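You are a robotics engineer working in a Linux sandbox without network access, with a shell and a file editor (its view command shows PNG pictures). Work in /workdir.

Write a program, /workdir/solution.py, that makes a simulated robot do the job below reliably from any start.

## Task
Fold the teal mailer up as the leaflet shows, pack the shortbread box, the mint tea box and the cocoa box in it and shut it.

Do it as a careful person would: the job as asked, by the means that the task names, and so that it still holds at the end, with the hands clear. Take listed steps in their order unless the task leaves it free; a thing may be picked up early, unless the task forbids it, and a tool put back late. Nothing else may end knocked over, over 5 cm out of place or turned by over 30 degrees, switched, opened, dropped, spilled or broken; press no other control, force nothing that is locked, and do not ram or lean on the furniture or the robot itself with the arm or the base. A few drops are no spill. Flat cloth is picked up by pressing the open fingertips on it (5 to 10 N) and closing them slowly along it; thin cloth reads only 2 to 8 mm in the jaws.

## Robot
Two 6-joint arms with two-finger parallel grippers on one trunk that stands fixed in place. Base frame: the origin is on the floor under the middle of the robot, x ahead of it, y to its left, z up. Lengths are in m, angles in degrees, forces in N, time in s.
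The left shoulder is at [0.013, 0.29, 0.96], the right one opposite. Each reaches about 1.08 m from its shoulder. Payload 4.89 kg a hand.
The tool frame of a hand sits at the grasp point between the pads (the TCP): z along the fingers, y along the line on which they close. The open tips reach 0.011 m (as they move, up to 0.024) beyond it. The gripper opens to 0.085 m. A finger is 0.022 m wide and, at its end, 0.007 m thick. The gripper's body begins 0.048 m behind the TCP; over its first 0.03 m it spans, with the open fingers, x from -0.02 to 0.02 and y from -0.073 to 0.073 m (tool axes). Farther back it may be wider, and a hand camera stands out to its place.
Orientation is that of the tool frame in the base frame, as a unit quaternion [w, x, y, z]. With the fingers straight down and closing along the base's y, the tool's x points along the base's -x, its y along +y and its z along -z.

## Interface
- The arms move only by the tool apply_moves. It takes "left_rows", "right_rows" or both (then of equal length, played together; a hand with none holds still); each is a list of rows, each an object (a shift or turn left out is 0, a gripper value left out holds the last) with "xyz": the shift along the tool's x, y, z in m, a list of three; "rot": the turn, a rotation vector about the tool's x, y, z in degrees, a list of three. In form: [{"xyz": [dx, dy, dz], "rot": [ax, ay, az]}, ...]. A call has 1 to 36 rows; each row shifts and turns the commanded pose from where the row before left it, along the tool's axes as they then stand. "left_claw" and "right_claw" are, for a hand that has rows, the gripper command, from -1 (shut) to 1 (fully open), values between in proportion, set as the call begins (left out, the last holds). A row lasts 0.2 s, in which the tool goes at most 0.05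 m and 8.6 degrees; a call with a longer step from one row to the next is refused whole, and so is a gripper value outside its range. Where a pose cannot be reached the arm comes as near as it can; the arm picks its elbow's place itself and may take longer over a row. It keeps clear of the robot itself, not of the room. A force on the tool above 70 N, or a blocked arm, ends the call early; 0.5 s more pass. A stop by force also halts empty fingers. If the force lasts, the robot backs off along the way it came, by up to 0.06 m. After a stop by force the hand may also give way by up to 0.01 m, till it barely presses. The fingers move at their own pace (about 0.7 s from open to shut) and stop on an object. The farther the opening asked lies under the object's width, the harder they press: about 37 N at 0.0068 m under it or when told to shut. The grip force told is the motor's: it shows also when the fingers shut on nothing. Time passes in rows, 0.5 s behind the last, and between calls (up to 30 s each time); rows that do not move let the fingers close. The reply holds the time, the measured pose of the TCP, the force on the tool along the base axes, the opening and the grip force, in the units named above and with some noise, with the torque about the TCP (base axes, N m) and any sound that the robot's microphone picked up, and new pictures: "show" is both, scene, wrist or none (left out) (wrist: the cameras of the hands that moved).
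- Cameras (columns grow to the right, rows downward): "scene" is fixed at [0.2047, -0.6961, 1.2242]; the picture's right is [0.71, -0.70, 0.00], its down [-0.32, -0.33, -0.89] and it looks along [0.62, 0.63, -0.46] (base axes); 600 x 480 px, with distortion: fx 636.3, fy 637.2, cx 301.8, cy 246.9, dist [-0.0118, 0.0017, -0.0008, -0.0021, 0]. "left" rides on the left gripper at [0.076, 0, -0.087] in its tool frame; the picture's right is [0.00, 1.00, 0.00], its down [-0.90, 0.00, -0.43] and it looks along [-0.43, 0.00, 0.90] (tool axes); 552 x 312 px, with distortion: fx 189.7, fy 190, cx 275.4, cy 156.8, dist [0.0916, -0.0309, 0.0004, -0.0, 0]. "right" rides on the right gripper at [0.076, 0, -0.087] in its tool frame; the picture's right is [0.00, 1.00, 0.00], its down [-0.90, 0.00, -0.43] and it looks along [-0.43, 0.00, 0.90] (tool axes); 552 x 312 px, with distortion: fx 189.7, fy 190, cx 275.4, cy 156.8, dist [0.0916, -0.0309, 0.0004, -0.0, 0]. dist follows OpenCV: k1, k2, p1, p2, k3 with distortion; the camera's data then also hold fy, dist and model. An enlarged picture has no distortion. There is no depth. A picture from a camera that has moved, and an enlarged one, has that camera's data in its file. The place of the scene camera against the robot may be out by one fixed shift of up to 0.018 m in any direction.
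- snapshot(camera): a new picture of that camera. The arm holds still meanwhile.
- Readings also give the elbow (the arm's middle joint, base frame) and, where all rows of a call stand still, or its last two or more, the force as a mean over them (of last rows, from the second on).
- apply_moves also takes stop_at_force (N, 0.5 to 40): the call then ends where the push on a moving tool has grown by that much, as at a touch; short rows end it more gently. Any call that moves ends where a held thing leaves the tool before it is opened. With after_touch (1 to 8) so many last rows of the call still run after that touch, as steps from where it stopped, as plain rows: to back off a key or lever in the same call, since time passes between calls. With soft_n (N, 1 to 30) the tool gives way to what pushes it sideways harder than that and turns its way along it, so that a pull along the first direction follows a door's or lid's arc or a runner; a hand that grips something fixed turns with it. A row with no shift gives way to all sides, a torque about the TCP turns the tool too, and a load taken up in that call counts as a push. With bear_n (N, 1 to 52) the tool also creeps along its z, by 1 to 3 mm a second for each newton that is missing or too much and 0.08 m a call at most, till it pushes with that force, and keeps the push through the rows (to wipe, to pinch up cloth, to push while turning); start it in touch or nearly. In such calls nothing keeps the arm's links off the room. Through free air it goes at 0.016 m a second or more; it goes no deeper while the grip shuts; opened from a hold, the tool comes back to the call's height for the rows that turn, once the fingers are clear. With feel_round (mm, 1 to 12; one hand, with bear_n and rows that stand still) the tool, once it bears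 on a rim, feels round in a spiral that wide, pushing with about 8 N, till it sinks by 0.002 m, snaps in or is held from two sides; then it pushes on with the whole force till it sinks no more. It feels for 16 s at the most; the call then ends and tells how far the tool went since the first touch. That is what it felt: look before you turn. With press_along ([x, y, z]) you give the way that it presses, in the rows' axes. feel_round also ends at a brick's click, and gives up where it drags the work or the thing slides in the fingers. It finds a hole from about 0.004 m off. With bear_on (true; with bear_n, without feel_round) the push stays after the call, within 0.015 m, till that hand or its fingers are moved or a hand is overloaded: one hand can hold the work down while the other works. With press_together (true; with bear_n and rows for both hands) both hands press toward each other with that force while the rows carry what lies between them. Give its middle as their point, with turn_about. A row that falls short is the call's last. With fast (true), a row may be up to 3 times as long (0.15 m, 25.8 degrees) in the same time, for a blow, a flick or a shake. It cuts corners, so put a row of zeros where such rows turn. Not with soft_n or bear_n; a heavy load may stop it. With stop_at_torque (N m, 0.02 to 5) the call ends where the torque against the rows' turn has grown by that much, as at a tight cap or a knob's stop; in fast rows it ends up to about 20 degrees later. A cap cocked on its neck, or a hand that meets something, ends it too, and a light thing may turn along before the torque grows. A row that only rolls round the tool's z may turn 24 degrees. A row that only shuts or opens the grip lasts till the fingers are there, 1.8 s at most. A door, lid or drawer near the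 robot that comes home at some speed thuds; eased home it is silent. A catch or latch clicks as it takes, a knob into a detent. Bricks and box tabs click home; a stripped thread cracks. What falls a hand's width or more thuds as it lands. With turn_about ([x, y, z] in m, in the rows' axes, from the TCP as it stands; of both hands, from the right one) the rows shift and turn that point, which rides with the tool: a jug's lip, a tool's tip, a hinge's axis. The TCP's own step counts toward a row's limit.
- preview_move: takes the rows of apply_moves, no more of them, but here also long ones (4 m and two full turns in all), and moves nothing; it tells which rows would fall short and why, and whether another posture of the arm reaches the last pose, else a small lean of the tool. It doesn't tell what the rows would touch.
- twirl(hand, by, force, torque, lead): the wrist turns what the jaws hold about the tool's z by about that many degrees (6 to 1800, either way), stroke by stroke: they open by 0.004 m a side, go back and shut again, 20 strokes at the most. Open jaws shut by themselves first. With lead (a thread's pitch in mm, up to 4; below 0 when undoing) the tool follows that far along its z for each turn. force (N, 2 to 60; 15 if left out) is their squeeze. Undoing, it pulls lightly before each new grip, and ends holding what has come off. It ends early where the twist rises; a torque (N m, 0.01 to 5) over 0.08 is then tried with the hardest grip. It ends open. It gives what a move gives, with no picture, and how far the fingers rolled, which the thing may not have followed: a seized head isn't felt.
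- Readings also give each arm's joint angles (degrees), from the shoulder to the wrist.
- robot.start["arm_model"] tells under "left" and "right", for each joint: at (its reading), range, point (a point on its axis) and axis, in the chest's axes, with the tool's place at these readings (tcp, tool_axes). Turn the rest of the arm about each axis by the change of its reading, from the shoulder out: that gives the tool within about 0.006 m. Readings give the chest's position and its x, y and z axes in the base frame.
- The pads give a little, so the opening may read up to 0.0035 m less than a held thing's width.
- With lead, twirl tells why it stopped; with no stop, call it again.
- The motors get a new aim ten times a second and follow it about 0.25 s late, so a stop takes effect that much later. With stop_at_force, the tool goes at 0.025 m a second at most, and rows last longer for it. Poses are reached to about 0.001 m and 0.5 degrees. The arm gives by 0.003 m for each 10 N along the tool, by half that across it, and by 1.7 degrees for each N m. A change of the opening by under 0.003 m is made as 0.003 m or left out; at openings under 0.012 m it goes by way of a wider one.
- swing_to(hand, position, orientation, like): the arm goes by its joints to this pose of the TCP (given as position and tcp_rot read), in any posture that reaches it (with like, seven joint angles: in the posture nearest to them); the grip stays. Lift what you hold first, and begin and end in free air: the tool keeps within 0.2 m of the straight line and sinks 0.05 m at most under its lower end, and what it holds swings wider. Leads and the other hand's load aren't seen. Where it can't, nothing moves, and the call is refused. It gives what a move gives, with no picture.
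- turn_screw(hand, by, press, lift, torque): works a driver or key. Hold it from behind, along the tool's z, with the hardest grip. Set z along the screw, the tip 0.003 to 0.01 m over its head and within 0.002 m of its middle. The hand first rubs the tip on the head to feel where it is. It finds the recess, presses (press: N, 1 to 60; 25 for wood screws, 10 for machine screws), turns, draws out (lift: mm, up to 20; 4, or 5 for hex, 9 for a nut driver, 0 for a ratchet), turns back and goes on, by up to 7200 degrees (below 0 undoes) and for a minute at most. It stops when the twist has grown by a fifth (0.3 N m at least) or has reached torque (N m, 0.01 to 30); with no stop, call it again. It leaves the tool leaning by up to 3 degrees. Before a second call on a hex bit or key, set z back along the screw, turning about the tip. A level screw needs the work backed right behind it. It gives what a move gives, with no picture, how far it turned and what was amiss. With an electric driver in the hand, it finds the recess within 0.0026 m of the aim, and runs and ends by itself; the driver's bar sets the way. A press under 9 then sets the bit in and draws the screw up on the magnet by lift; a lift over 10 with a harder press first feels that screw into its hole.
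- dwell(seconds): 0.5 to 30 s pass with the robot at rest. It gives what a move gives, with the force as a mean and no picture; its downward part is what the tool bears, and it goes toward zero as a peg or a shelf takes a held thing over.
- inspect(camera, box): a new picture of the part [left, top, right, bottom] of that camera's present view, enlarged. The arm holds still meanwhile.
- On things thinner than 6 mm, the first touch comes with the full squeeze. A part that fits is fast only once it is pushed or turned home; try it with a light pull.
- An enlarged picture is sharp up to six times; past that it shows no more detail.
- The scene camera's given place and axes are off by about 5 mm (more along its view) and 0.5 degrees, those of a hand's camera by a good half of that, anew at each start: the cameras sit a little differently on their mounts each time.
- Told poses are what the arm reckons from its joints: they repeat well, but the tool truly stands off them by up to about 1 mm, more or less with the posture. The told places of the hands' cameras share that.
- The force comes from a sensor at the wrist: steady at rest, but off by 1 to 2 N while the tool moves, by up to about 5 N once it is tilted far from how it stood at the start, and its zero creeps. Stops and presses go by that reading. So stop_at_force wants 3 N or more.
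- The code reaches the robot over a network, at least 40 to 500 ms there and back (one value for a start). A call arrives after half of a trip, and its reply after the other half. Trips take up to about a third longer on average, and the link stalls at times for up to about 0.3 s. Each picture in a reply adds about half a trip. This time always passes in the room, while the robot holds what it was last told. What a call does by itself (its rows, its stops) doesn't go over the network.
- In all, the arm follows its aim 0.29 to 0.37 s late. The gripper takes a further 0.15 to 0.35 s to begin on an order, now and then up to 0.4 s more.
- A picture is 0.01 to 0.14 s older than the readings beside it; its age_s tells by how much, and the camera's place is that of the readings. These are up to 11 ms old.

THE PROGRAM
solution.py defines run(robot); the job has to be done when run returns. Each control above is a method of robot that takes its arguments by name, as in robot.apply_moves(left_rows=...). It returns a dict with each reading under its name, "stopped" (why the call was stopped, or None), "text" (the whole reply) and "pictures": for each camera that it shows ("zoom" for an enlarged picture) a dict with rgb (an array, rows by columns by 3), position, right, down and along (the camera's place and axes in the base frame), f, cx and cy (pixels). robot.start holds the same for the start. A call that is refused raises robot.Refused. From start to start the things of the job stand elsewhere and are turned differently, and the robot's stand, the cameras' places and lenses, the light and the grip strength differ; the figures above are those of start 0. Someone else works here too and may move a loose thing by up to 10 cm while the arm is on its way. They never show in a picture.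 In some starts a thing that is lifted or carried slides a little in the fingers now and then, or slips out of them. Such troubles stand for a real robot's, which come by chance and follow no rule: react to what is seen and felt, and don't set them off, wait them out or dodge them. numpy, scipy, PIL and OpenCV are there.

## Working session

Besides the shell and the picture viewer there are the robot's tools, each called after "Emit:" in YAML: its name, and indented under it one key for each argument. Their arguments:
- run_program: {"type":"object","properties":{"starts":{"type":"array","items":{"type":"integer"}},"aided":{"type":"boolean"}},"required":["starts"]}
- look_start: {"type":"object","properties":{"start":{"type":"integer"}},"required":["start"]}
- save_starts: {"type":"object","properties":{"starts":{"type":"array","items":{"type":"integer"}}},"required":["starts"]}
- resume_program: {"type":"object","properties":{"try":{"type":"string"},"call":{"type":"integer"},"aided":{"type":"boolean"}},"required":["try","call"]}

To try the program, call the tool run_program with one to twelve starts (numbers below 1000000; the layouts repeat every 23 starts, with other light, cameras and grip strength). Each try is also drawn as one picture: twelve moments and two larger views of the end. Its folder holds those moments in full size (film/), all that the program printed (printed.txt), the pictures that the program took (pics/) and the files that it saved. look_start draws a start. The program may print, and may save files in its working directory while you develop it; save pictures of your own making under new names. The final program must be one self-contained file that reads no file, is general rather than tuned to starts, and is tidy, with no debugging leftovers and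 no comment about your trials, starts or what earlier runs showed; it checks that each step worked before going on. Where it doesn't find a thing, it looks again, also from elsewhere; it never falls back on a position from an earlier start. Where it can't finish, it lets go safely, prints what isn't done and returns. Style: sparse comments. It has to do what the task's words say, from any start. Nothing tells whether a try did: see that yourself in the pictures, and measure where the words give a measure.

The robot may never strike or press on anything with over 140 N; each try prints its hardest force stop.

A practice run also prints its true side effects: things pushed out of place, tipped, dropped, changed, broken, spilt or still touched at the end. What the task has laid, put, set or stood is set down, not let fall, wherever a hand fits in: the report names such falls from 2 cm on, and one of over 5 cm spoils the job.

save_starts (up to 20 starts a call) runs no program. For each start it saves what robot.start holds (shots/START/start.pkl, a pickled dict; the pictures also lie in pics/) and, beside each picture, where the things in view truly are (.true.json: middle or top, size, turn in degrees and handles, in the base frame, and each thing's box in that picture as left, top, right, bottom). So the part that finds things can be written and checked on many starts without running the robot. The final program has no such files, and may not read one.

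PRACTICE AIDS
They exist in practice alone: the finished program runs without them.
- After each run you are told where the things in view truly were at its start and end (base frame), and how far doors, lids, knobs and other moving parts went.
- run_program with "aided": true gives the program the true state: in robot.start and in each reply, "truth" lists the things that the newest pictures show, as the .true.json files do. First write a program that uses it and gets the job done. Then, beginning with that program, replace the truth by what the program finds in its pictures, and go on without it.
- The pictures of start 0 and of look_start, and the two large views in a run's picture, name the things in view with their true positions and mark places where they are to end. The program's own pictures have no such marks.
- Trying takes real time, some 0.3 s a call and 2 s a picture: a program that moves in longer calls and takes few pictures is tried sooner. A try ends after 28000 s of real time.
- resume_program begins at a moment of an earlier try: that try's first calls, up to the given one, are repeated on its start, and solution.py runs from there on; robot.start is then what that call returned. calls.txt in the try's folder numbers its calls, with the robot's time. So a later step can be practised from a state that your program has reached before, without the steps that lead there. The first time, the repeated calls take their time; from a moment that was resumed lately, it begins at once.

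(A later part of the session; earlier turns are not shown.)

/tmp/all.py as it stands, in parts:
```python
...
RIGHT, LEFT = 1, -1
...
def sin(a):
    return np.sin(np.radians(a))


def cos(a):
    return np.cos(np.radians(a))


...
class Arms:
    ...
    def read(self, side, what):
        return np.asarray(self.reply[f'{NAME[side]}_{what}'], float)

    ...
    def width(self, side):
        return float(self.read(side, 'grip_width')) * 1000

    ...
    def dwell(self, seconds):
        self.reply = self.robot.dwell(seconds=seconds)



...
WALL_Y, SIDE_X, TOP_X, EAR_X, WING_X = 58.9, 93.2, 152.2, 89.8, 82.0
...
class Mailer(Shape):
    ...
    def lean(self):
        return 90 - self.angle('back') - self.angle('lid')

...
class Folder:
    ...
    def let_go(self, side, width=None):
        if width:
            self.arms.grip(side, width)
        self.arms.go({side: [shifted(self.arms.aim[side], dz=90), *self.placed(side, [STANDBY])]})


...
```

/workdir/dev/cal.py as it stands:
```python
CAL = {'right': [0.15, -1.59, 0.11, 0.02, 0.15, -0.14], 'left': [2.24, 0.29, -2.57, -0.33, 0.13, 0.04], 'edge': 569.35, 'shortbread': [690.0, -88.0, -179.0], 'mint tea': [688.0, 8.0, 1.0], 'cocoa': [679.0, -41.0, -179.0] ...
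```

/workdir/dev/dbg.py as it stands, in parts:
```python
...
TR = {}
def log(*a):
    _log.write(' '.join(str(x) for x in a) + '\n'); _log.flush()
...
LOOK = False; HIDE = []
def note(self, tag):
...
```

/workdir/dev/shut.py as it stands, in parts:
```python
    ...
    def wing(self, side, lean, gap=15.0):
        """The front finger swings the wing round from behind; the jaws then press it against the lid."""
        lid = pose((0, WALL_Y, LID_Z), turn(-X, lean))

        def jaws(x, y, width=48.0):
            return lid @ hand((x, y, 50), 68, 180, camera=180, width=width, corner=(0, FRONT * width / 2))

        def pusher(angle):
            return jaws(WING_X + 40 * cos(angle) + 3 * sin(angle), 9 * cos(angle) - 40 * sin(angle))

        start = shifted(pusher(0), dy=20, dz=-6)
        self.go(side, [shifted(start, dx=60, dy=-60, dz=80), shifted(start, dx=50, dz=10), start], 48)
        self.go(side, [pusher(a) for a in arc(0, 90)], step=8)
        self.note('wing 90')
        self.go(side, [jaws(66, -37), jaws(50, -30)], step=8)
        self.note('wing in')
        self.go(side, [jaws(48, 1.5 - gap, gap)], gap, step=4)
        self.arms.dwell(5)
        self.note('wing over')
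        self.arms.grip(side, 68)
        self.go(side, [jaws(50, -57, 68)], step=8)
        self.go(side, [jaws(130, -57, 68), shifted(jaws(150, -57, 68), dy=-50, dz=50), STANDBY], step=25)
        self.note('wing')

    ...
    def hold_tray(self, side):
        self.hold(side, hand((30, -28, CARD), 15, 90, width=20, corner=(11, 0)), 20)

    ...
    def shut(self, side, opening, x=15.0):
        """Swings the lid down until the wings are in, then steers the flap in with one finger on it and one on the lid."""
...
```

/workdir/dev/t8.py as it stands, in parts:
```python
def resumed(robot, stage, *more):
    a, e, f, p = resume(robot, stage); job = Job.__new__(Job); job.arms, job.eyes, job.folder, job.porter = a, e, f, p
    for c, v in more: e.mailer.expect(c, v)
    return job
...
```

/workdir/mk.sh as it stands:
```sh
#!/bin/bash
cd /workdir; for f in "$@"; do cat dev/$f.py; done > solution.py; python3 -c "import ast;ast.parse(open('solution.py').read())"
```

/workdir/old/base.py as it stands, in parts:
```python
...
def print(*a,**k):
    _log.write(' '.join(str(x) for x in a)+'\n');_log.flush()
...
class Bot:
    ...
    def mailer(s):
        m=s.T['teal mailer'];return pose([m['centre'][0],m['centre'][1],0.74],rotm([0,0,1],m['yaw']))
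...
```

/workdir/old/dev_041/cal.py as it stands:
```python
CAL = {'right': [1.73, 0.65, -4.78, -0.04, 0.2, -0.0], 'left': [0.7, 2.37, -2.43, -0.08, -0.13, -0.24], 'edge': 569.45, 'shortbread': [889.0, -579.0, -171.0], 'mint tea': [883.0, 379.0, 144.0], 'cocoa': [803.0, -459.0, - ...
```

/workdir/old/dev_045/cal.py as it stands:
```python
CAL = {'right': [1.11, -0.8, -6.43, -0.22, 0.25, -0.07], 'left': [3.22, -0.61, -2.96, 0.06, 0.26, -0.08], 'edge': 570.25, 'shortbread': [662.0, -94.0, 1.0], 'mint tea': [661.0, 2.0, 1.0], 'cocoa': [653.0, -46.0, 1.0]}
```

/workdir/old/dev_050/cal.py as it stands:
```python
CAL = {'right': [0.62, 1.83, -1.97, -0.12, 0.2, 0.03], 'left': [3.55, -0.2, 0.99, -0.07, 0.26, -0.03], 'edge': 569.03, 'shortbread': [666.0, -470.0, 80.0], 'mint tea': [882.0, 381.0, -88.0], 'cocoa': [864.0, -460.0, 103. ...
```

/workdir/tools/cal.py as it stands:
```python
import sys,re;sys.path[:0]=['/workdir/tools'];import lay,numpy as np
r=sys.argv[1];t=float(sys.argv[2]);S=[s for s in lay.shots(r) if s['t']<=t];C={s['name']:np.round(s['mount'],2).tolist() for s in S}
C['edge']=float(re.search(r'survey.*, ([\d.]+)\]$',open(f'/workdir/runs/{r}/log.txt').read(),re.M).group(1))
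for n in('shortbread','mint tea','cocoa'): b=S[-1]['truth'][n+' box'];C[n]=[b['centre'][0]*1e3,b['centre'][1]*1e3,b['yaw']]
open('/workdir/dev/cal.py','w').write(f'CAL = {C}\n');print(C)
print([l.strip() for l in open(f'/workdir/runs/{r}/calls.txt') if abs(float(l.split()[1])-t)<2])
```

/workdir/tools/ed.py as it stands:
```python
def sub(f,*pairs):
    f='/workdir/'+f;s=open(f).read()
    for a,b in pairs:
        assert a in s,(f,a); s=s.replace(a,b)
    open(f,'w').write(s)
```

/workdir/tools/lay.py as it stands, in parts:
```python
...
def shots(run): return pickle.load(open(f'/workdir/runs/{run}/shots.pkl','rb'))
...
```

Emit:
resume_program:
  try: "050_start32"
  call: 366
  aided: true

```text
start 32: the program crashed; ended at 835 s after 1 calls; force stops 0; side effects: none; picture: runs/052_start32/film.png
truly, at the start (base frame, m): teal mailer middle [0.735, -0.183, 0.741], turned 107.0 degrees; shortbread box middle [0.722, -0.429, 0.755], turned 161.0 degrees; teal mailer inside top [0.732, -0.184, 0.743], turned 107.0 degrees; mint tea box middle [0.846, 0.077, 0.758], turned -36.0 degrees; cocoa box middle [0.951, -0.381, 0.757], turned 152.0 degrees; teal mailer right inner wall middle [0.681, -0.002, 0.741], turned to 0.0 degrees (shut 90.0, open 0.0); teal mailer right wall top middle [0.69, -0.033, 0.741], turned to 0.0 degrees (shut 90.0, open 0.0); teal mailer right outer wall middle [0.7, -0.065, 0.741], turned to -0.0 degrees (shut 90.0, open 0.0); teal mailer left lid wing middle [0.597, -0.333, 0.741], turned to 0.0 degrees (shut 90.0, open 0.0); teal mailer right back ear middle [0.618, -0.097, 0.741], turned to 0.0 degrees (shut 90.0, open 0.0); teal mailer right front ear middle [0.785, -0.046, 0.741], turned to -0.0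 degrees (shut 90.0, open 0.0); teal mailer tuck flap middle [0.488, -0.258, 0.741], turned to -0.0 degrees (shut 90.0, open 0.0); teal mailer lid middle [0.568, -0.234, 0.741], turned to -0.0 degrees (shut 90.0, open 0.0); teal mailer left back ear middle [0.686, -0.319, 0.741], turned to 0.0 degrees (shut 90.0, open 0.0); teal mailer right lid wing middle [0.536, -0.135, 0.741], turned to 0.0 degrees (shut 90.0, open 0.0); teal mailer back wall middle [0.651, -0.208, 0.741], turned to -0.0 degrees (shut 90.0, open 0.0)
truly, at the end (base frame, m): shortbread box middle [0.69, -0.088, 0.758], turned -179.0 degrees; teal mailer inside top [0.69, -0.04, 0.743], turned -89.0 degrees; mint tea box middle [0.688, 0.008, 0.761], turned 1.0 degrees; cocoa box middle [0.679, -0.041, 0.76], turned -179.0 degrees; teal mailer left wall top middle [0.684, 0.05, 0.8], turned to 93.7 degrees (shut 90.0, open 0.0); teal mailer right wall top middle [0.688, -0.13, 0.8], turned to 93.9 degrees (shut 90.0, open 0.0); teal mailer left lid wing middle [0.745, 0.041, 0.863], turned to 95.8 degrees (shut 90.0, open 0.0); teal mailer right lid wing middle [0.749, -0.118, 0.863], turned to 96.4 degrees (shut 90.0, open 0.0); teal mailer front wall middle [0.627, -0.041, 0.771], turned to 90.5 degrees (shut 90.0, open 0.0); teal mailer left outer wall middle [0.683, 0.054, 0.771], turned to 89.6 degrees (shut 90.0, open 0.0); teal mailer left inner wall middle [0.684, 0.047, 0.771], turned to 86.0 degrees (shut 90.0, open 0.0); teal mailer right outer wall middle [0.688, -0.133, 0.771], turned to 89.5 degrees (shut 90.0, open 0.0); teal mailer right inner wall middle [0.688, -0.126, 0.771], turned to 85.3 degrees (shut 90.0, open 0.0); teal mailer tuck flap middle [0.774, -0.038, 0.929],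 turned to 52.7 degrees (shut 90.0, open 0.0); teal mailer lid middle [0.767, -0.038, 0.854], turned to -21.1 degrees (shut 90.0, open 0.0); teal mailer back wall middle [0.745, -0.039, 0.771], turned to 89.4 degrees (shut 90.0, open 0.0)
truly, parts that move: teal mailer right inner wall turns from 90 (shut) to 0 (open) degrees: 0 at the start, 0 to 85.3 on the way, 85.3 at the end; teal mailer right wall top turns from 90 (shut) to 0 (open) degrees: 0 at the start, 0 to 93.9 on the way, 93.9 at the end; teal mailer right outer wall turns from 90 (shut) to 0 (open) degrees: -0 at the start, -0 to 89.5 on the way, 89.5 at the end; teal mailer left lid wing turns from 90 (shut) to 0 (open) degrees: 0 at the start, 0 to 95.8 on the way, 95.8 at the end; teal mailer right back ear turns from 90 (shut) to 0 (open) degrees: 0 at the start, 0 to 0 on the way, 0 at the end; teal mailer right front ear turns from 90 (shut) to 0 (open) degrees: -0 at the start, -0 to -0 on the way, -0 at the end; teal mailer tuck flap turns from 90 (shut) to 0 (open) degrees: -0 at the start, -0 to 52.7 on the way, 52.7 at the end; teal mailer lid turns from 90 (shut) to 0 (open) degrees: -0 at the start, -21.1 to -0 on the way, -21.1 at the end
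Traceback (most recent call last):
  File "solution.py", line 1572, in run
    try: test(robot); log('DONE')
         ~~~~^^^^^^^
  File "solution.py", line 1577, in test
    job = resumed(robot, 8, ('lid', -26)); e, a, f = job.eyes, job.arms, job.folder; a.y_range = (-780, 530)
  File "solution.py", line 1568, in resumed
    a, e, f, p = resume(robot, stage); job = Job.__new__(Job); job.arms, job.eyes, job.folder, job.porter = a, e, f, p
                 ~~~~~~^^^^^^^^^^^^^^
  File "solution.py", line 1558, in resume
    t = TR['teal mailer']; e.mailer = Mailer(t['centre'][0] * 1e3, t['centre'][1] * 1e3, t['yaw'])
        ~~^^^^^^^^^^^^^^^
KeyError: 'teal mailer'
```

```bash
cd /workdir; tail -14 runs/052_start32/log.txt | cut -c1-190 
```

```text
(no output)
```

```bash
cd /workdir && python3 - <<'EOF'
import sys; sys.path.insert(0,'/workdir/tools')
from ed import sub
sub('dev/dbg.py',("    t = TR['teal mailer']; e.mailer","    t = TR.setdefault('teal mailer', CAL.get('mailer')); e.mailer"))
sub('tools/cal.py',("open('/workdir/dev/cal.py'","C['mailer']={k:S[-1]['truth']['teal mailer'][k] for k in('centre','yaw')}\nopen('/workdir/dev/cal.py'"))
EOF
python3 tools/cal.py 050_start32 834.8 | tail -1; ./mk.sh core shape see eyes port fold shut job dbg cal t8 t9
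```

```text
['364 834.7 s apply_moves', '365 834.8 s snapshot', '366 834.8 s snapshot']
```

Emit:
resume_program:
  try: "050_start32"
  call: 366
  aided: true

```text
start 32: the program ran to its end; ended at 891 s after 50 calls; force stops 0; side effects: none; picture: runs/053_start32/film.png
truly, at the start (base frame, m): teal mailer middle [0.735, -0.183, 0.741], turned 107.0 degrees; shortbread box middle [0.722, -0.429, 0.755], turned 161.0 degrees; teal mailer inside top [0.732, -0.184, 0.743], turned 107.0 degrees; mint tea box middle [0.846, 0.077, 0.758], turned -36.0 degrees; cocoa box middle [0.951, -0.381, 0.757], turned 152.0 degrees; teal mailer right inner wall middle [0.681, -0.002, 0.741], turned to 0.0 degrees (shut 90.0, open 0.0); teal mailer right wall top middle [0.69, -0.033, 0.741], turned to 0.0 degrees (shut 90.0, open 0.0); teal mailer right outer wall middle [0.7, -0.065, 0.741], turned to -0.0 degrees (shut 90.0, open 0.0); teal mailer left lid wing middle [0.597, -0.333, 0.741], turned to 0.0 degrees (shut 90.0, open 0.0); teal mailer right back ear middle [0.618, -0.097, 0.741], turned to 0.0 degrees (shut 90.0, open 0.0); teal mailer right front ear middle [0.785, -0.046, 0.741], turned to -0.0 degrees (shut 90.0, open 0.0); teal mailer tuck flap middle [0.488, -0.258, 0.741], turned to -0.0 degrees (shut 90.0, open 0.0); teal mailer lid middle [0.568, -0.234, 0.741], turned to -0.0 degrees (shut 90.0, open 0.0); teal mailer left back ear middle [0.686, -0.319, 0.741], turned to 0.0 degrees (shut 90.0, open 0.0); teal mailer right lid wing middle [0.536, -0.135, 0.741], turned to 0.0 degrees (shut 90.0, open 0.0); teal mailer back wall middle [0.651, -0.208, 0.741], turned to -0.0 degrees (shut 90.0, open 0.0)
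truly, at the end (base frame, m): teal mailer middle [0.686, -0.04, 0.741], turned -89.0 degrees; shortbread box middle [0.69, -0.088, 0.758], turned -179.0 degrees; mint tea box middle [0.688, 0.008, 0.761], turned 1.0 degrees; cocoa box middle [0.679, -0.041, 0.76], turned -179.0 degrees; teal mailer left wall top middle [0.684, 0.05, 0.8], turned to 93.7 degrees (shut 90.0, open 0.0); teal mailer right wall top middle [0.688, -0.13, 0.8], turned to 94.0 degrees (shut 90.0, open 0.0); teal mailer left outer wall middle [0.684, 0.053, 0.771], turned to 89.6 degrees (shut 90.0, open 0.0); teal mailer right outer wall middle [0.688, -0.134, 0.771], turned to 89.6 degrees (shut 90.0, open 0.0); teal mailer left lid wing middle [0.683, 0.04, 0.78], turned to 95.8 degrees (shut 90.0, open 0.0); teal mailer right lid wing middle [0.686, -0.12, 0.78], turned to 96.4 degrees (shut 90.0, open 0.0); teal mailer left inner wall middle [0.684, 0.046, 0.771], turned to 85.9 degrees (shut 90.0, open 0.0); teal mailer right inner wall middle [0.688, -0.126, 0.771], turned to 85.3 degrees (shut 90.0, open 0.0); teal mailer lid middle [0.686, -0.04, 0.802], turned to 87.5 degrees (shut 90.0, open 0.0); teal mailer tuck flap middle [0.629, -0.041, 0.777], turned to 92.0 degrees (shut 90.0, open 0.0); teal mailer front wall middle [0.627, -0.041, 0.771], turned to 89.2 degrees (shut 90.0, open 0.0); teal mailer back wall middle [0.744, -0.039, 0.771], turned to 91.2 degrees (shut 90.0, open 0.0)
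truly, parts that move: teal mailer right inner wall turns from 90 (shut) to 0 (open) degrees: 0 at the start, 0 to 85.3 on the way, 85.3 at the end; teal mailer right wall top turns from 90 (shut) to 0 (open) degrees: 0 at the start, 0 to 94 on the way, 94 at the end; teal mailer right outer wall turns from 90 (shut) to 0 (open) degrees: -0 at the start, -0 to 89.6 on the way, 89.6 at the end; teal mailer left lid wing turns from 90 (shut) to 0 (open) degrees: 0 at the start, 0 to 95.8 on the way, 95.8 at the end; teal mailer right back ear turns from 90 (shut) to 0 (open) degrees: 0 at the start, 0 to 0 on the way, 0 at the end; teal mailer right front ear turns from 90 (shut) to 0 (open) degrees: -0 at the start, -0 to -0 on the way, -0 at the end; teal mailer tuck flap turns from 90 (shut) to 0 (open) degrees: -0 at the start, -0 to 112.2 on the way, 92 at the end; teal mailer lid turns from 90 (shut) to 0 (open) degrees: -0 at the start, -21.1 to 87.5 on the way, 87.5 at the end
```

```bash
cd /workdir; tail -14 runs/053_start32/log.txt | cut -c1-190 
```

```text
 865.4   step      off [-1. -2.] -0.2 tilt 0 | bw=91 fw=90 llw=96 l=54 rlw=96 tf=102 | L [-1. -3. 24.] 21 R [ 1. -2.  2.] 65 
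 866.6   step      off [-1. -2.] -0.2 tilt 0 | bw=91 fw=90 llw=96 l=55 rlw=96 tf=112 | L [-1. -4. 25.] 21 R [ 0. -2.  2.] 65 
 866.6 wedged      off [-1. -2.] -0.2 tilt 0 | bw=91 fw=90 llw=96 l=55 rlw=96 tf=112 | L [-1. -4. 25.] 21 R [ 0. -2.  2.] 65 
 868.2   step      off [-1. -2.] -0.2 tilt 0 | bw=91 fw=90 llw=96 l=58 rlw=96 tf=112 | L [-1. -4. 25.] 21 R [ 2. -1.  1.] 64 
 869.4   step      off [-1. -2.] -0.2 tilt 0 | fw=90 llw=96 l=60 rlw=96 tf=112 | L [-1. -4. 25.] 21 R [ 1. -2.  4.] 65 
 870.6   step      off [-1. -2.] -0.2 tilt 0 | bw=91 fw=90 llw=96 l=66 rlw=96 tf=109 | L [-1. -4. 25.] 21 R [-1. -3.  7.] 66 
 870.6 entered     off [-1. -2.] -0.2 tilt 0 | bw=91 fw=90 llw=96 l=66 rlw=96 tf=109 | L [-1. -4. 25.] 21 R [-1. -3.  7.] 66 
 873.4   step      off [-1. -2.] -0.2 tilt 0 | fw=90 llw=96 l=73 rlw=96 tf=102 | L [-1. -4. 25.] 21 R [1. 2. 2.] 64 
 874.4   step      off [-1. -2.] -0.2 tilt 0 | fw=90 llw=96 l=78 rlw=96 tf=99 | L [-0. -4. 25.] 21 R [-0.  2.  3.] 65 
 875.6   step      off [-1. -2.] -0.2 tilt 0 | fw=89 llw=96 l=87 rlw=96 tf=92 | L [-1. -4. 25.] 21 R [1. 2. 5.] 65 
 875.6 down        off [-1. -2.] -0.2 tilt 0 | fw=89 llw=96 l=87 rlw=96 tf=92 | L [-1. -4. 25.] 21 R [1. 2. 5.] 65 
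 881.7 released    off [-1. -2.] -0.2 tilt 0 | bw=91 fw=89 llw=96 l=88 rlw=96 tf=92 | L [-1. -4. 25.] 21 R [ 0.  1. -0.] 64 
 890.6 end         off [-1. -2.] -0.2 tilt 0 | fw=89 llw=96 l=88 rlw=96 tf=92 | L [-0.  0. -0.] 20 R [-0.  0.  0.] 64 
DONE
```

```bash
cd /workdir && python3 tools/cal.py 050_start41 650.3 | tail -1 && cp dev/t9.py old/t9_lid.py && cat > dev/t9.py <<'EOF'
def test(robot):
    global LOOK, HIDE
    job = resumed(robot, 7, ('lid', -21), ('back', 89)); e, a, f = job.eyes, job.arms, job.folder; a.y_range = (-780, 530)
    e.mailer.values[:3] = 689.6, -40.2, -87.9; LOOK = True; HIDE = 'rfe lfe rbe lbe row low rwt lwt riw liw fw'.split()
    go = f.go
    def slow(side, path, width=None, **o):
        if o.get('step') == 8 and len(path) > 1:
            for k, T in enumerate(path): go(side, [T], width, **o); (k > 3 or len(path) < 4) and f.note('  step')
        else: go(side, path, width, **o)
    f.go = slow
    f.hold_tray(RIGHT); f.wing(LEFT, e.mailer.lean()); f.let_go(RIGHT); f.note('end')
EOF
./mk.sh core shape see eyes port fold shut job dbg cal t8 t9
```

```text
['260 650.2 s apply_moves', '261 650.4 s snapshot', '262 650.8 s snapshot']
```

Emit:
resume_program:
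  try: "050_start41"
  call: 262
  aided: true

```text
start 41: the program ran to its end; ended at 704 s after 34 calls; force stops 0; side effects: none; picture: runs/054_start41/film.png
truly, at the start (base frame, m): teal mailer middle [0.736, -0.063, 0.741], turned -65.0 degrees; shortbread box middle [1.002, -0.323, 0.755], turned 83.0 degrees; teal mailer inside top [0.74, -0.062, 0.743], turned -65.0 degrees; mint tea box middle [0.978, 0.244, 0.758], turned -76.0 degrees; cocoa box middle [0.828, -0.35, 0.757], turned 100.0 degrees; teal mailer left inner wall middle [0.657, 0.107, 0.741], turned to 0.0 degrees (shut 90.0, open 0.0); teal mailer left wall top middle [0.671, 0.078, 0.741], turned to 0.0 degrees (shut 90.0, open 0.0); teal mailer left outer wall middle [0.685, 0.048, 0.741], turned to -0.0 degrees (shut 90.0, open 0.0); teal mailer left front ear middle [0.608, 0.005, 0.741], turned to -0.0 degrees (shut 90.0, open 0.0); teal mailer right front ear middle [0.706, -0.205, 0.741], turned to -0.0 degrees (shut 90.0, open 0.0); teal mailer left back ear middle [0.767, 0.078, 0.741], turned to 0.0 degrees (shut 90.0, open 0.0); teal mailer right inner wall middle [0.815, -0.234, 0.741], turned to 0.0 degrees (shut 90.0, open 0.0); teal mailer right wall top middle [0.801, -0.205, 0.741], turned to 0.0 degrees (shut 90.0, open 0.0); teal mailer right outer wall middle [0.788, -0.175, 0.741], turned to -0.0 degrees (shut 90.0, open 0.0); teal mailer front wall middle [0.656, -0.1, 0.741], turned to 0.0 degrees (shut 90.0, open 0.0); teal mailer left lid wing middle [0.853, 0.105, 0.741], turned to 0.0 degrees (shut 90.0, open 0.0)
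truly, at the end (base frame, m): teal mailer middle [0.687, -0.041, 0.741], turned -88.0 degrees; shortbread box middle [0.686, -0.461, 0.755], turned 83.0 degrees; teal mailer inside top [0.691, -0.041, 0.743], turned -88.0 degrees; mint tea box middle [0.884, 0.376, 0.758], turned -76.0 degrees; cocoa box middle [0.823, -0.461, 0.757], turned 100.0 degrees; teal mailer right wall top middle [0.691, -0.131, 0.8], turned to 94.5 degrees (shut 90.0, open 0.0); teal mailer left wall top middle [0.684, 0.049, 0.8], turned to 94.2 degrees (shut 90.0, open 0.0); teal mailer right lid wing middle [0.751, -0.119, 0.863], turned to 95.2 degrees (shut 90.0, open 0.0); teal mailer right outer wall middle [0.691, -0.134, 0.771], turned to 89.6 degrees (shut 90.0, open 0.0); teal mailer left lid wing middle [0.745, 0.04, 0.863], turned to 97.7 degrees (shut 90.0, open 0.0); teal mailer right inner wall middle [0.691, -0.127, 0.771], turned to 84.8 degrees (shut 90.0, open 0.0); teal mailer left outer wall middle [0.684, 0.052, 0.771], turned to 89.6 degrees (shut 90.0, open 0.0); teal mailer left inner wall middle [0.684, 0.045, 0.771], turned to 85.1 degrees (shut 90.0, open 0.0); teal mailer front wall middle [0.629, -0.043, 0.771], turned to 90.5 degrees (shut 90.0, open 0.0); teal mailer tuck flap middle [0.775, -0.038, 0.929], turned to 53.5 degrees (shut 90.0, open 0.0); teal mailer lid middle [0.768, -0.038, 0.854], turned to -20.8 degrees (shut 90.0, open 0.0)
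truly, parts that move: teal mailer left inner wall turns from 90 (shut) to 0 (open) degrees: 0 at the start, 0 to 99.6 on the way, 85.1 at the end; teal mailer left wall top turns from 90 (shut) to 0 (open) degrees: 0 at the start, -0.1 to 110.5 on the way, 94.2 at the end; teal mailer left outer wall turns from 90 (shut) to 0 (open) degrees: -0 at the start, -0.1 to 90.5 on the way, 89.6 at the end; teal mailer left front ear turns from 90 (shut) to 0 (open) degrees: -0 at the start, -74.2 to 168.3 on the way, 89.5 at the end; teal mailer right front ear turns from 90 (shut) to 0 (open) degrees: -0 at the start, -74.2 to 170.2 on the way, 89.5 at the end; teal mailer left back ear turns from 90 (shut) to 0 (open) degrees: 0 at the start, -68.2 to 165.4 on the way, 89.5 at the end; teal mailer right inner wall turns from 90 (shut) to 0 (open) degrees: 0 at the start, 0 to 99.8 on the way, 84.8 at the end; teal mailer right wall top turns from 90 (shut) to 0 (open) degrees: 0 at the start, 0 to 115.5 on the way, 94.5 at the end
```

```bash
cd /workdir; cat runs/054_start41/log.txt | cut -c1-190 
```

```text
 672.2   step      off [ 1. -3.] -0.1 tilt 0 | bw=91 llw=24 | L [-0.  3. -1.] 48 R [ 3. -6. 29.] 20 
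 673.8   step      off [ 1. -3.] -0.1 tilt 0 | bw=91 llw=35 | L [-1.  3. -1.] 48 R [ 2. -6. 29.] 20 
 675.4   step      off [ 1. -3.] -0.1 tilt 0 | bw=91 llw=46 | L [-2.  2. -1.] 48 R [ 2. -6. 29.] 20 
 677.0   step      off [ 1. -3.] -0.1 tilt 0 | bw=91 llw=66 l=-8 | L [-3.  2. -1.] 49 R [ 2. -6. 29.] 20 
 678.7   step      off [ 1. -3.] -0.1 tilt 0 | bw=91 llw=89 l=-10 | L [-2.  2. -1.] 49 R [ 2. -6. 29.] 20 
 678.7 wing 90     off [ 1. -3.] -0.1 tilt 0 | bw=91 llw=90 l=-10 | L [-2.  2. -1.] 49 R [ 2. -6. 29.] 20 
 680.9   step      off [ 1. -3.] -0.1 tilt 0 | bw=91 llw=128 l=-17 | L [-0.  1.  0.] 49 R [ 2. -6. 29.] 20 
 682.7   step      off [ 1. -3.] -0.1 tilt 0 | bw=90 llw=144 l=-20 | L [0. 0. 1.] 48 R [ 2. -5. 29.] 20 
 682.7 wing in     off [ 1. -3.] -0.1 tilt 0 | bw=90 llw=144 l=-20 | L [0. 0. 1.] 48 R [ 2. -5. 29.] 20 
 690.9 wing over   off [ 1. -3.] -0.1 tilt 0 | bw=89 llw=165 l=-21 | L [1. 1. 0.] 13 R [ 2. -5. 29.] 20 
 700.6 wing        off [ 1. -3.] -0.1 tilt 0 | bw=89 | L [-0.  0.  0.] 69 R [ 2. -5. 29.] 20 
 703.3 end         off [ 1. -3.] -0.1 tilt 0 | llw=98 rlw=95 | L [-1. -0.  0.] 69 R [-1.  0. -0.] 20 
DONE
```

```bash
cd /workdir && sed -i 's/^    f.go = slow$//' dev/t9.py && ./mk.sh core shape see eyes port fold shut job dbg cal t8 t9 && grep -n "straddle(18" dev/shut.py | cut -c1-140
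```

```text
87:        self.go(side, [straddle(28, 110), straddle(24, 109, 42), straddle(18, 106, 31)], step=3)
```

Emit:
resume_program:
  try: "050_start41"
  call: 262
  aided: true

```text
start 41: the program ran to its end; ended at 692 s after 18 calls; force stops 0; side effects: none; picture: runs/055_start41/film.png
truly, at the start (base frame, m): teal mailer middle [0.736, -0.063, 0.741], turned -65.0 degrees; shortbread box middle [1.002, -0.323, 0.755], turned 83.0 degrees; teal mailer inside top [0.74, -0.062, 0.743], turned -65.0 degrees; mint tea box middle [0.978, 0.244, 0.758], turned -76.0 degrees; cocoa box middle [0.828, -0.35, 0.757], turned 100.0 degrees; teal mailer left inner wall middle [0.657, 0.107, 0.741], turned to 0.0 degrees (shut 90.0, open 0.0); teal mailer left wall top middle [0.671, 0.078, 0.741], turned to 0.0 degrees (shut 90.0, open 0.0); teal mailer left outer wall middle [0.685, 0.048, 0.741], turned to -0.0 degrees (shut 90.0, open 0.0); teal mailer left front ear middle [0.608, 0.005, 0.741], turned to -0.0 degrees (shut 90.0, open 0.0); teal mailer right front ear middle [0.706, -0.205, 0.741], turned to -0.0 degrees (shut 90.0, open 0.0); teal mailer left back ear middle [0.767, 0.078, 0.741], turned to 0.0 degrees (shut 90.0, open 0.0); teal mailer right inner wall middle [0.815, -0.234, 0.741], turned to 0.0 degrees (shut 90.0, open 0.0); teal mailer right wall top middle [0.801, -0.205, 0.741], turned to 0.0 degrees (shut 90.0, open 0.0); teal mailer right outer wall middle [0.788, -0.175, 0.741], turned to -0.0 degrees (shut 90.0, open 0.0); teal mailer front wall middle [0.656, -0.1, 0.741], turned to 0.0 degrees (shut 90.0, open 0.0); teal mailer left lid wing middle [0.853, 0.105, 0.741], turned to 0.0 degrees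 (shut 90.0, open 0.0)
truly, at the end (base frame, m): teal mailer middle [0.687, -0.041, 0.741], turned -88.0 degrees; shortbread box middle [0.686, -0.461, 0.755], turned 83.0 degrees; teal mailer inside top [0.691, -0.041, 0.743], turned -88.0 degrees; mint tea box middle [0.884, 0.376, 0.758], turned -76.0 degrees; cocoa box middle [0.823, -0.461, 0.757], turned 100.0 degrees; teal mailer right wall top middle [0.691, -0.131, 0.8], turned to 94.5 degrees (shut 90.0, open 0.0); teal mailer left wall top middle [0.684, 0.049, 0.8], turned to 94.2 degrees (shut 90.0, open 0.0); teal mailer right lid wing middle [0.751, -0.119, 0.863], turned to 95.2 degrees (shut 90.0, open 0.0); teal mailer right outer wall middle [0.691, -0.134, 0.771], turned to 89.6 degrees (shut 90.0, open 0.0); teal mailer left lid wing middle [0.745, 0.04, 0.863], turned to 97.5 degrees (shut 90.0, open 0.0); teal mailer right inner wall middle [0.69, -0.127, 0.771], turned to 84.8 degrees (shut 90.0, open 0.0); teal mailer left outer wall middle [0.683, 0.052, 0.771], turned to 89.6 degrees (shut 90.0, open 0.0); teal mailer left inner wall middle [0.684, 0.045, 0.771], turned to 85.1 degrees (shut 90.0, open 0.0); teal mailer front wall middle [0.628, -0.043, 0.771], turned to 90.5 degrees (shut 90.0, open 0.0); teal mailer tuck flap middle [0.775, -0.038, 0.929], turned to 53.5 degrees (shut 90.0, open 0.0); teal mailer lid middle [0.768, -0.038, 0.854], turned to -21.3 degrees (shut 90.0, open 0.0)
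truly, parts that move: teal mailer left inner wall turns from 90 (shut) to 0 (open) degrees: 0 at the start, 0 to 85.1 on the way, 85.1 at the end; teal mailer left wall top turns from 90 (shut) to 0 (open) degrees: 0 at the start, 0 to 94.2 on the way, 94.2 at the end; teal mailer left outer wall turns from 90 (shut) to 0 (open) degrees: -0 at the start, -0 to 89.6 on the way, 89.6 at the end; teal mailer left front ear turns from 90 (shut) to 0 (open) degrees: -0 at the start, -0 to -0 on the way, -0 at the end; teal mailer right front ear turns from 90 (shut) to 0 (open) degrees: -0 at the start, -0 to -0 on the way, -0 at the end; teal mailer left back ear turns from 90 (shut) to 0 (open) degrees: 0 at the start, 0 to 0 on the way, 0 at the end; teal mailer right inner wall turns from 90 (shut) to 0 (open) degrees: 0 at the start, 0 to 84.8 on the way, 84.8 at the end; teal mailer right wall top turns from 90 (shut) to 0 (open) degrees: 0 at the start, 0 to 94.5 on the way, 94.5 at the end
```

```bash
cd /workdir; d=$(ls -d runs/* | sort -V | tail -1); echo $d; cut -c1-190 $d/log.txt
```

```text
runs/055_start41
 669.3 wing 90     off [ 1. -3.] -0.1 tilt 0 | bw=91 llw=89 l=-10 rlw=95 | L [-2.  2. -2.] 49 R [ 2. -6. 29.] 20 
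 671.7 wing in     off [ 1. -3.] -0.1 tilt 0 | bw=90 llw=144 l=-21 tf=54 | L [1. 0. 1.] 48 R [ 2. -6. 29.] 20 
 679.6 wing over   off [ 1. -3.] -0.1 tilt 0 | bw=90 llw=165 l=-22 tf=54 | L [1. 1. 0.] 13 R [ 2. -6. 29.] 20 
 689.2 wing        off [ 1. -3.] -0.1 tilt 0 | bw=90 llw=98 l=-21 rlw=95 | L [-0.  0.  0.] 69 R [ 2. -5. 29.] 20 
 691.9 end         off [ 1. -3.] -0.1 tilt 0 | llw=98 l=-21 rlw=95 tf=54 | L [-0.  0. -0.] 69 R [-0. -0.  0.] 20 
DONE
```

```bash
cd /workdir && cat > /tmp/t.py <<'EOF'
import sys,glob;sys.path[:0]=['/workdir/tools'];import lay,numpy as np,re,os
for r in sorted(glob.glob('/workdir/runs/050_*')):
    r=os.path.basename(r); S=lay.shots(r); L=open(f'/workdir/runs/{r}/log.txt').read()
    out=[]
    for t in re.findall(r'^ *([\d.]+) \. wing  ',L,re.M):
        s=next(s for s in S if s['t']>float(t)); v,c=s['mailer']; A=dict(zip(c,v[3:])); T=s['truth']
        out.append(f"lean {90-A['back']-A['lid']:.1f} (true {90-T['back wall']['now']-T['lid']['now']:.1f}) dx {v[0]-T['teal mailer']['centre'][0]*1e3:.1f} dy {v[1]-T['teal mailer']['centre'][1]*1e3:.1f}")
    print(r,' | '.join(out))
EOF
python3 /tmp/t.py
```

```text
050_start27 lean 20.6 (true 97.0) dx 1.1 dy 1.4 | lean 22.4 (true 97.0) dx 0.7 dy 1.4
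050_start31 lean 19.4 (true 97.8) dx -0.2 dy -1.2 | lean 22.1 (true 97.8) dx 0.2 dy -1.3
050_start32 lean 20.2 (true 98.4) dx 1.7 dy -1.1 | lean 22.6 (true 98.4) dx 1.8 dy -1.2
050_start34 lean 20.3 (true 97.1) dx 2.3 dy 0.7 | lean 22.1 (true 97.1) dx 1.5 dy 0.1
050_start36 lean 17.6 (true 98.0) dx 0.5 dy 1.2 | lean 20.3 (true 98.0) dx -0.4 dy 0.6
050_start37 lean 18.6 (true 97.0) dx 1.2 dy 0.1 | lean 21.4 (true 97.0) dx 0.6 dy 0.0
050_start38 lean 21.6 (true 97.2) dx 2.0 dy 0.2 | lean 23.4 (true 97.2) dx 1.0 dy -0.1
050_start39 lean 21.3 (true 98.3) dx 0.9 dy 0.4 | lean 23.4 (true 98.3) dx 0.7 dy -0.3
050_start41 lean 22.0 (true 97.9) dx 2.0 dy 0.9 | lean 23.3 (true 97.9) dx -0.4 dy 2.8 | lean 15.8 (true 97.9) dx 2.8 dy 1.7
050_start42 lean 20.6 (true 98.4) dx -0.0 dy -0.1 | lean 21.5 (true 98.4) dx 0.2 dy 0.3
```

```bash
cd /workdir && sed -i "s/('lid', -21), ('back', 89)/('lid', -24.3), ('back', 89)/" dev/t9.py && ./mk.sh core shape see eyes port fold shut job dbg cal t8 t9
```

```text
(no output)
```

Emit:
resume_program:
  try: "050_start41"
  call: 262
  aided: true

```text
start 41: the program ran to its end; ended at 693 s after 18 calls; force stops 0; side effects: none; picture: runs/056_start41/film.png
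truly, at the start (base frame, m): teal mailer middle [0.736, -0.063, 0.741], turned -65.0 degrees; shortbread box middle [1.002, -0.323, 0.755], turned 83.0 degrees; teal mailer inside top [0.74, -0.062, 0.743], turned -65.0 degrees; mint tea box middle [0.978, 0.244, 0.758], turned -76.0 degrees; cocoa box middle [0.828, -0.35, 0.757], turned 100.0 degrees; teal mailer left inner wall middle [0.657, 0.107, 0.741], turned to 0.0 degrees (shut 90.0, open 0.0); teal mailer left wall top middle [0.671, 0.078, 0.741], turned to 0.0 degrees (shut 90.0, open 0.0); teal mailer left outer wall middle [0.685, 0.048, 0.741], turned to -0.0 degrees (shut 90.0, open 0.0); teal mailer left front ear middle [0.608, 0.005, 0.741], turned to -0.0 degrees (shut 90.0, open 0.0); teal mailer right front ear middle [0.706, -0.205, 0.741], turned to -0.0 degrees (shut 90.0, open 0.0); teal mailer left back ear middle [0.767, 0.078, 0.741], turned to 0.0 degrees (shut 90.0, open 0.0); teal mailer right inner wall middle [0.815, -0.234, 0.741], turned to 0.0 degrees (shut 90.0, open 0.0); teal mailer right wall top middle [0.801, -0.205, 0.741], turned to 0.0 degrees (shut 90.0, open 0.0); teal mailer right outer wall middle [0.788, -0.175, 0.741], turned to -0.0 degrees (shut 90.0, open 0.0); teal mailer front wall middle [0.656, -0.1, 0.741], turned to 0.0 degrees (shut 90.0, open 0.0); teal mailer left lid wing middle [0.853, 0.105, 0.741], turned to 0.0 degrees (shut 90.0, open 0.0)
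truly, at the end (base frame, m): teal mailer middle [0.691, -0.044, 0.741], turned -91.0 degrees; shortbread box middle [0.686, -0.461, 0.755], turned 83.0 degrees; teal mailer inside top [0.695, -0.044, 0.743], turned -91.0 degrees; mint tea box middle [0.884, 0.376, 0.758], turned -76.0 degrees; cocoa box middle [0.823, -0.461, 0.757], turned 100.0 degrees; teal mailer right wall top middle [0.69, -0.134, 0.8], turned to 94.5 degrees (shut 90.0, open 0.0); teal mailer right lid wing middle [0.738, -0.124, 0.862], turned to 95.2 degrees (shut 90.0, open 0.0); teal mailer left lid wing middle [0.743, 0.048, 0.862], turned to 60.5 degrees (shut 90.0, open 0.0); teal mailer left wall top middle [0.692, 0.047, 0.8], turned to 94.2 degrees (shut 90.0, open 0.0); teal mailer right outer wall middle [0.69, -0.137, 0.771], turned to 89.6 degrees (shut 90.0, open 0.0); teal mailer right inner wall middle [0.69, -0.13, 0.771], turned to 84.8 degrees (shut 90.0, open 0.0); teal mailer left outer wall middle [0.692, 0.05, 0.771], turned to 89.6 degrees (shut 90.0, open 0.0); teal mailer left inner wall middle [0.692, 0.043, 0.771], turned to 85.1 degrees (shut 90.0, open 0.0); teal mailer tuck flap middle [0.753, -0.044, 0.932], turned to 53.5 degrees (shut 90.0, open 0.0); teal mailer front wall middle [0.632, -0.043, 0.771], turned to 90.5 degrees (shut 90.0, open 0.0); teal mailer lid middle [0.76, -0.044, 0.857], turned to -11.3 degrees (shut 90.0, open 0.0)
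truly, parts that move: teal mailer left inner wall turns from 90 (shut) to 0 (open) degrees: 0 at the start, 0 to 85.1 on the way, 85.1 at the end; teal mailer left wall top turns from 90 (shut) to 0 (open) degrees: 0 at the start, 0 to 94.2 on the way, 94.2 at the end; teal mailer left outer wall turns from 90 (shut) to 0 (open) degrees: -0 at the start, -0 to 89.6 on the way, 89.6 at the end; teal mailer left front ear turns from 90 (shut) to 0 (open) degrees: -0 at the start, -0 to -0 on the way, -0 at the end; teal mailer right front ear turns from 90 (shut) to 0 (open) degrees: -0 at the start, -0 to -0 on the way, -0 at the end; teal mailer left back ear turns from 90 (shut) to 0 (open) degrees: 0 at the start, 0 to 0 on the way, 0 at the end; teal mailer right inner wall turns from 90 (shut) to 0 (open) degrees: 0 at the start, 0 to 84.8 on the way, 84.8 at the end; teal mailer right wall top turns from 90 (shut) to 0 (open) degrees: 0 at the start, 0 to 94.5 on the way, 94.5 at the end
```

```bash
cd /workdir; d=$(ls -d runs/* | sort -V | tail -1); echo $d; cut -c1-190 $d/log.txt
```

```text
runs/056_start41
 669.3 wing 90     off [ 1. -3.] -0.1 tilt 0 | bw=91 llw=55 l=-2 rlw=95 | L [-5.  2.  1.] 50 R [ 3. -6. 29.] 20 
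 671.7 wing in     off [4. 1.] -2.1 tilt 0 | bw=89 llw=97 l=-18 tf=54 | L [-4.  0. -0.] 53 R [ 4. -2. 31.] 20 
 679.5 wing over   off [4. 1.] -2.1 tilt 0 | bw=90 llw=104 l=-22 tf=54 | L [-3.  2.  0.] 35 R [ 4. -2. 30.] 21 
 690.0 wing        off [4. 1.] -3.1 tilt 0 | bw=91 llw=60 l=-11 rlw=95 | L [-0.  0.  0.] 69 R [ 4. -1. 30.] 21 
 692.7 end         off [4. 1.] -3.1 tilt 0 | llw=60 l=-11 rlw=95 tf=54 | L [-0. -0. -0.] 69 R [-1. -0.  0.] 20 
DONE
```

```bash
cd /workdir && sed -i "s/('lid', -24.3), ('back', 89)/('lid', -10), ('back', 89)/" dev/t9.py && ./mk.sh core shape see eyes port fold shut job dbg cal t8 t9
```

```text
(no output)
```

Emit:
resume_program:
  try: "050_start41"
  call: 262
  aided: true

```text
start 41: the program ran to its end; ended at 692 s after 18 calls; force stops 0; side effects: none; picture: runs/057_start41/film.png
truly, at the start (base frame, m): teal mailer middle [0.736, -0.063, 0.741], turned -65.0 degrees; shortbread box middle [1.002, -0.323, 0.755], turned 83.0 degrees; teal mailer inside top [0.74, -0.062, 0.743], turned -65.0 degrees; mint tea box middle [0.978, 0.244, 0.758], turned -76.0 degrees; cocoa box middle [0.828, -0.35, 0.757], turned 100.0 degrees; teal mailer left inner wall middle [0.657, 0.107, 0.741], turned to 0.0 degrees (shut 90.0, open 0.0); teal mailer left wall top middle [0.671, 0.078, 0.741], turned to 0.0 degrees (shut 90.0, open 0.0); teal mailer left outer wall middle [0.685, 0.048, 0.741], turned to -0.0 degrees (shut 90.0, open 0.0); teal mailer left front ear middle [0.608, 0.005, 0.741], turned to -0.0 degrees (shut 90.0, open 0.0); teal mailer right front ear middle [0.706, -0.205, 0.741], turned to -0.0 degrees (shut 90.0, open 0.0); teal mailer left back ear middle [0.767, 0.078, 0.741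], turned to 0.0 degrees (shut 90.0, open 0.0); teal mailer right inner wall middle [0.815, -0.234, 0.741], turned to 0.0 degrees (shut 90.0, open 0.0); teal mailer right wall top middle [0.801, -0.205, 0.741], turned to 0.0 degrees (shut 90.0, open 0.0); teal mailer right outer wall middle [0.788, -0.175, 0.741], turned to -0.0 degrees (shut 90.0, open 0.0); teal mailer front wall middle [0.656, -0.1, 0.741], turned to 0.0 degrees (shut 90.0, open 0.0); teal mailer left lid wing middle [0.853, 0.105, 0.741], turned to 0.0 degrees (shut 90.0, open 0.0)
truly, at the end (base frame, m): teal mailer middle [0.687, -0.041, 0.741], turned -88.0 degrees; shortbread box middle [0.686, -0.461, 0.755], turned 83.0 degrees; teal mailer inside top [0.691, -0.041, 0.743], turned -88.0 degrees; mint tea box middle [0.884, 0.376, 0.758], turned -76.0 degrees; cocoa box middle [0.823, -0.461, 0.757], turned 100.0 degrees; teal mailer right wall top middle [0.691, -0.131, 0.8], turned to 94.5 degrees (shut 90.0, open 0.0); teal mailer left wall top middle [0.684, 0.049, 0.8], turned to 94.2 degrees (shut 90.0, open 0.0); teal mailer right lid wing middle [0.743, -0.119, 0.863], turned to 95.2 degrees (shut 90.0, open 0.0); teal mailer left lid wing middle [0.737, 0.04, 0.863], turned to 97.3 degrees (shut 90.0, open 0.0); teal mailer right outer wall middle [0.691, -0.134, 0.771], turned to 89.6 degrees (shut 90.0, open 0.0); teal mailer right inner wall middle [0.69, -0.127, 0.771], turned to 84.8 degrees (shut 90.0, open 0.0); teal mailer left outer wall middle [0.683, 0.052, 0.771], turned to 89.6 degrees (shut 90.0, open 0.0); teal mailer left inner wall middle [0.684, 0.045, 0.771], turned to 85.1 degrees (shut 90.0, open 0.0); teal mailer front wall middle [0.628, -0.043, 0.771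], turned to 90.5 degrees (shut 90.0, open 0.0); teal mailer tuck flap middle [0.758, -0.038, 0.932], turned to 53.5 degrees (shut 90.0, open 0.0); teal mailer lid middle [0.76, -0.038, 0.856], turned to -14.1 degrees (shut 90.0, open 0.0)
truly, parts that move: teal mailer left inner wall turns from 90 (shut) to 0 (open) degrees: 0 at the start, 0 to 85.1 on the way, 85.1 at the end; teal mailer left wall top turns from 90 (shut) to 0 (open) degrees: 0 at the start, 0 to 94.2 on the way, 94.2 at the end; teal mailer left outer wall turns from 90 (shut) to 0 (open) degrees: -0 at the start, -0 to 89.6 on the way, 89.6 at the end; teal mailer left front ear turns from 90 (shut) to 0 (open) degrees: -0 at the start, -0 to -0 on the way, -0 at the end; teal mailer right front ear turns from 90 (shut) to 0 (open) degrees: -0 at the start, -0 to -0 on the way, -0 at the end; teal mailer left back ear turns from 90 (shut) to 0 (open) degrees: 0 at the start, 0 to 0 on the way, 0 at the end; teal mailer right inner wall turns from 90 (shut) to 0 (open) degrees: 0 at the start, 0 to 84.8 on the way, 84.8 at the end; teal mailer right wall top turns from 90 (shut) to 0 (open) degrees: 0 at the start, 0 to 94.5 on the way, 94.5 at the end
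```

```bash
cd /workdir; d=$(ls -d runs/* | sort -V | tail -1); echo $d; cut -c1-190 $d/log.txt
```

```text
runs/057_start41
 669.1 wing 90     off [ 1. -3.] -0.1 tilt 0 | bw=91 llw=91 l=-3 rlw=95 | L [-1.  2. -1.] 49 R [ 2. -6. 29.] 20 
 671.5 wing in     off [ 1. -3.] -0.1 tilt 0 | bw=90 llw=140 l=-14 tf=54 | L [1. 1. 1.] 48 R [ 2. -6. 29.] 20 
 679.4 wing over   off [ 1. -3.] -0.1 tilt 0 | bw=90 llw=165 l=-12 tf=54 | L [ 1.  1. -0.] 13 R [ 2. -6. 29.] 20 
 688.7 wing        off [ 1. -3.] -0.1 tilt 0 | bw=90 llw=97 l=-14 rlw=95 | L [-0.  0.  0.] 68 R [ 2. -5. 28.] 20 
 691.4 end         off [ 1. -3.] -0.1 tilt 0 | llw=97 l=-14 rlw=95 tf=54 | L [-0. -0. -0.] 68 R [ 0. -0. -0.] 20 
DONE
```

```bash
cd /workdir && python3 - <<'EOF'
import sys; sys.path.insert(0,'/workdir/tools')
from ed import sub
sub('dev/shut.py',
("jaws(WING_X + 40 * cos(angle) + 3 * sin(angle), 9 * cos(angle) - 40 * sin(angle))","jaws(WING_X + 42 * cos(angle) + 3 * sin(angle), 9 * cos(angle) - 46 * sin(angle))"),
("[jaws(66, -37), jaws(50, -30)]","[jaws(66, -40), jaws(50, -30)]"),
("""        self.go(side, [jaws(48, 1.5 - gap, gap)], gap, step=4)
        self.arms.dwell(5)
""","""        if self.arms.width(side) < 51:  # wider: the wing is caught edge-on and must not be squeezed
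            self.go(side, [jaws(48, 1.5 - gap, gap)], gap, step=4)
            self.arms.dwell(5)
"""))
EOF
sed -i "s/('lid', -10), ('back', 89)/('lid', -26), ('back', 89)/" dev/t9.py && ./mk.sh core shape see eyes port fold shut job dbg cal t8 t9
```

```text
(no output)
```

Emit:
resume_program:
  try: "050_start41"
  call: 262
  aided: true

```text
start 41: the program ran to its end; ended at 695 s after 18 calls; force stops 0; side effects: none; picture: runs/058_start41/film.png
truly, at the start (base frame, m): teal mailer middle [0.736, -0.063, 0.741], turned -65.0 degrees; shortbread box middle [1.002, -0.323, 0.755], turned 83.0 degrees; teal mailer inside top [0.74, -0.062, 0.743], turned -65.0 degrees; mint tea box middle [0.978, 0.244, 0.758], turned -76.0 degrees; cocoa box middle [0.828, -0.35, 0.757], turned 100.0 degrees; teal mailer left inner wall middle [0.657, 0.107, 0.741], turned to 0.0 degrees (shut 90.0, open 0.0); teal mailer left wall top middle [0.671, 0.078, 0.741], turned to 0.0 degrees (shut 90.0, open 0.0); teal mailer left outer wall middle [0.685, 0.048, 0.741], turned to -0.0 degrees (shut 90.0, open 0.0); teal mailer left front ear middle [0.608, 0.005, 0.741], turned to -0.0 degrees (shut 90.0, open 0.0); teal mailer right front ear middle [0.706, -0.205, 0.741], turned to -0.0 degrees (shut 90.0, open 0.0); teal mailer left back ear middle [0.767, 0.078, 0.741], turned to 0.0 degrees (shut 90.0, open 0.0); teal mailer right inner wall middle [0.815, -0.234, 0.741], turned to 0.0 degrees (shut 90.0, open 0.0); teal mailer right wall top middle [0.801, -0.205, 0.741], turned to 0.0 degrees (shut 90.0, open 0.0); teal mailer right outer wall middle [0.788, -0.175, 0.741], turned to -0.0 degrees (shut 90.0, open 0.0); teal mailer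 front wall middle [0.656, -0.1, 0.741], turned to 0.0 degrees (shut 90.0, open 0.0); teal mailer left lid wing middle [0.853, 0.105, 0.741], turned to 0.0 degrees (shut 90.0, open 0.0)
truly, at the end (base frame, m): teal mailer middle [0.687, -0.041, 0.741], turned -88.0 degrees; shortbread box middle [0.686, -0.461, 0.755], turned 83.0 degrees; teal mailer inside top [0.691, -0.041, 0.743], turned -88.0 degrees; mint tea box middle [0.884, 0.376, 0.758], turned -76.0 degrees; cocoa box middle [0.823, -0.461, 0.757], turned 100.0 degrees; teal mailer right wall top middle [0.691, -0.131, 0.8], turned to 94.5 degrees (shut 90.0, open 0.0); teal mailer left wall top middle [0.684, 0.049, 0.8], turned to 94.2 degrees (shut 90.0, open 0.0); teal mailer right lid wing middle [0.751, -0.119, 0.863], turned to 95.2 degrees (shut 90.0, open 0.0); teal mailer right outer wall middle [0.691, -0.135, 0.771], turned to 89.6 degrees (shut 90.0, open 0.0); teal mailer left lid wing middle [0.746, 0.041, 0.863], turned to 96.1 degrees (shut 90.0, open 0.0); teal mailer right inner wall middle [0.691, -0.127, 0.771], turned to 84.8 degrees (shut 90.0, open 0.0); teal mailer left outer wall middle [0.684, 0.052, 0.771], turned to 89.6 degrees (shut 90.0, open 0.0); teal mailer left inner wall middle [0.684, 0.045, 0.771], turned to 85.1 degrees (shut 90.0, open 0.0); teal mailer front wall middle [0.629, -0.043, 0.771], turned to 90.5 degrees (shut 90.0, open 0.0); teal mailer tuck flap middle [0.775, -0.038, 0.929], turned to 53.5 degrees (shut 90.0, open 0.0); teal mailer lid middle [0.768, -0.038, 0.854], turned to -20.7 degrees (shut 90.0, open 0.0)
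truly, parts that move: teal mailer left inner wall turns from 90 (shut) to 0 (open) degrees: 0 at the start, 0 to 85.1 on the way, 85.1 at the end; teal mailer left wall top turns from 90 (shut) to 0 (open) degrees: 0 at the start, 0 to 94.2 on the way, 94.2 at the end; teal mailer left outer wall turns from 90 (shut) to 0 (open) degrees: -0 at the start, -0 to 89.6 on the way, 89.6 at the end; teal mailer left front ear turns from 90 (shut) to 0 (open) degrees: -0 at the start, -0 to -0 on the way, -0 at the end; teal mailer right front ear turns from 90 (shut) to 0 (open) degrees: -0 at the start, -0 to -0 on the way, -0 at the end; teal mailer left back ear turns from 90 (shut) to 0 (open) degrees: 0 at the start, 0 to 0 on the way, 0 at the end; teal mailer right inner wall turns from 90 (shut) to 0 (open) degrees: 0 at the start, 0 to 84.8 on the way, 84.8 at the end; teal mailer right wall top turns from 90 (shut) to 0 (open) degrees: 0 at the start, 0 to 94.5 on the way, 94.5 at the end
```

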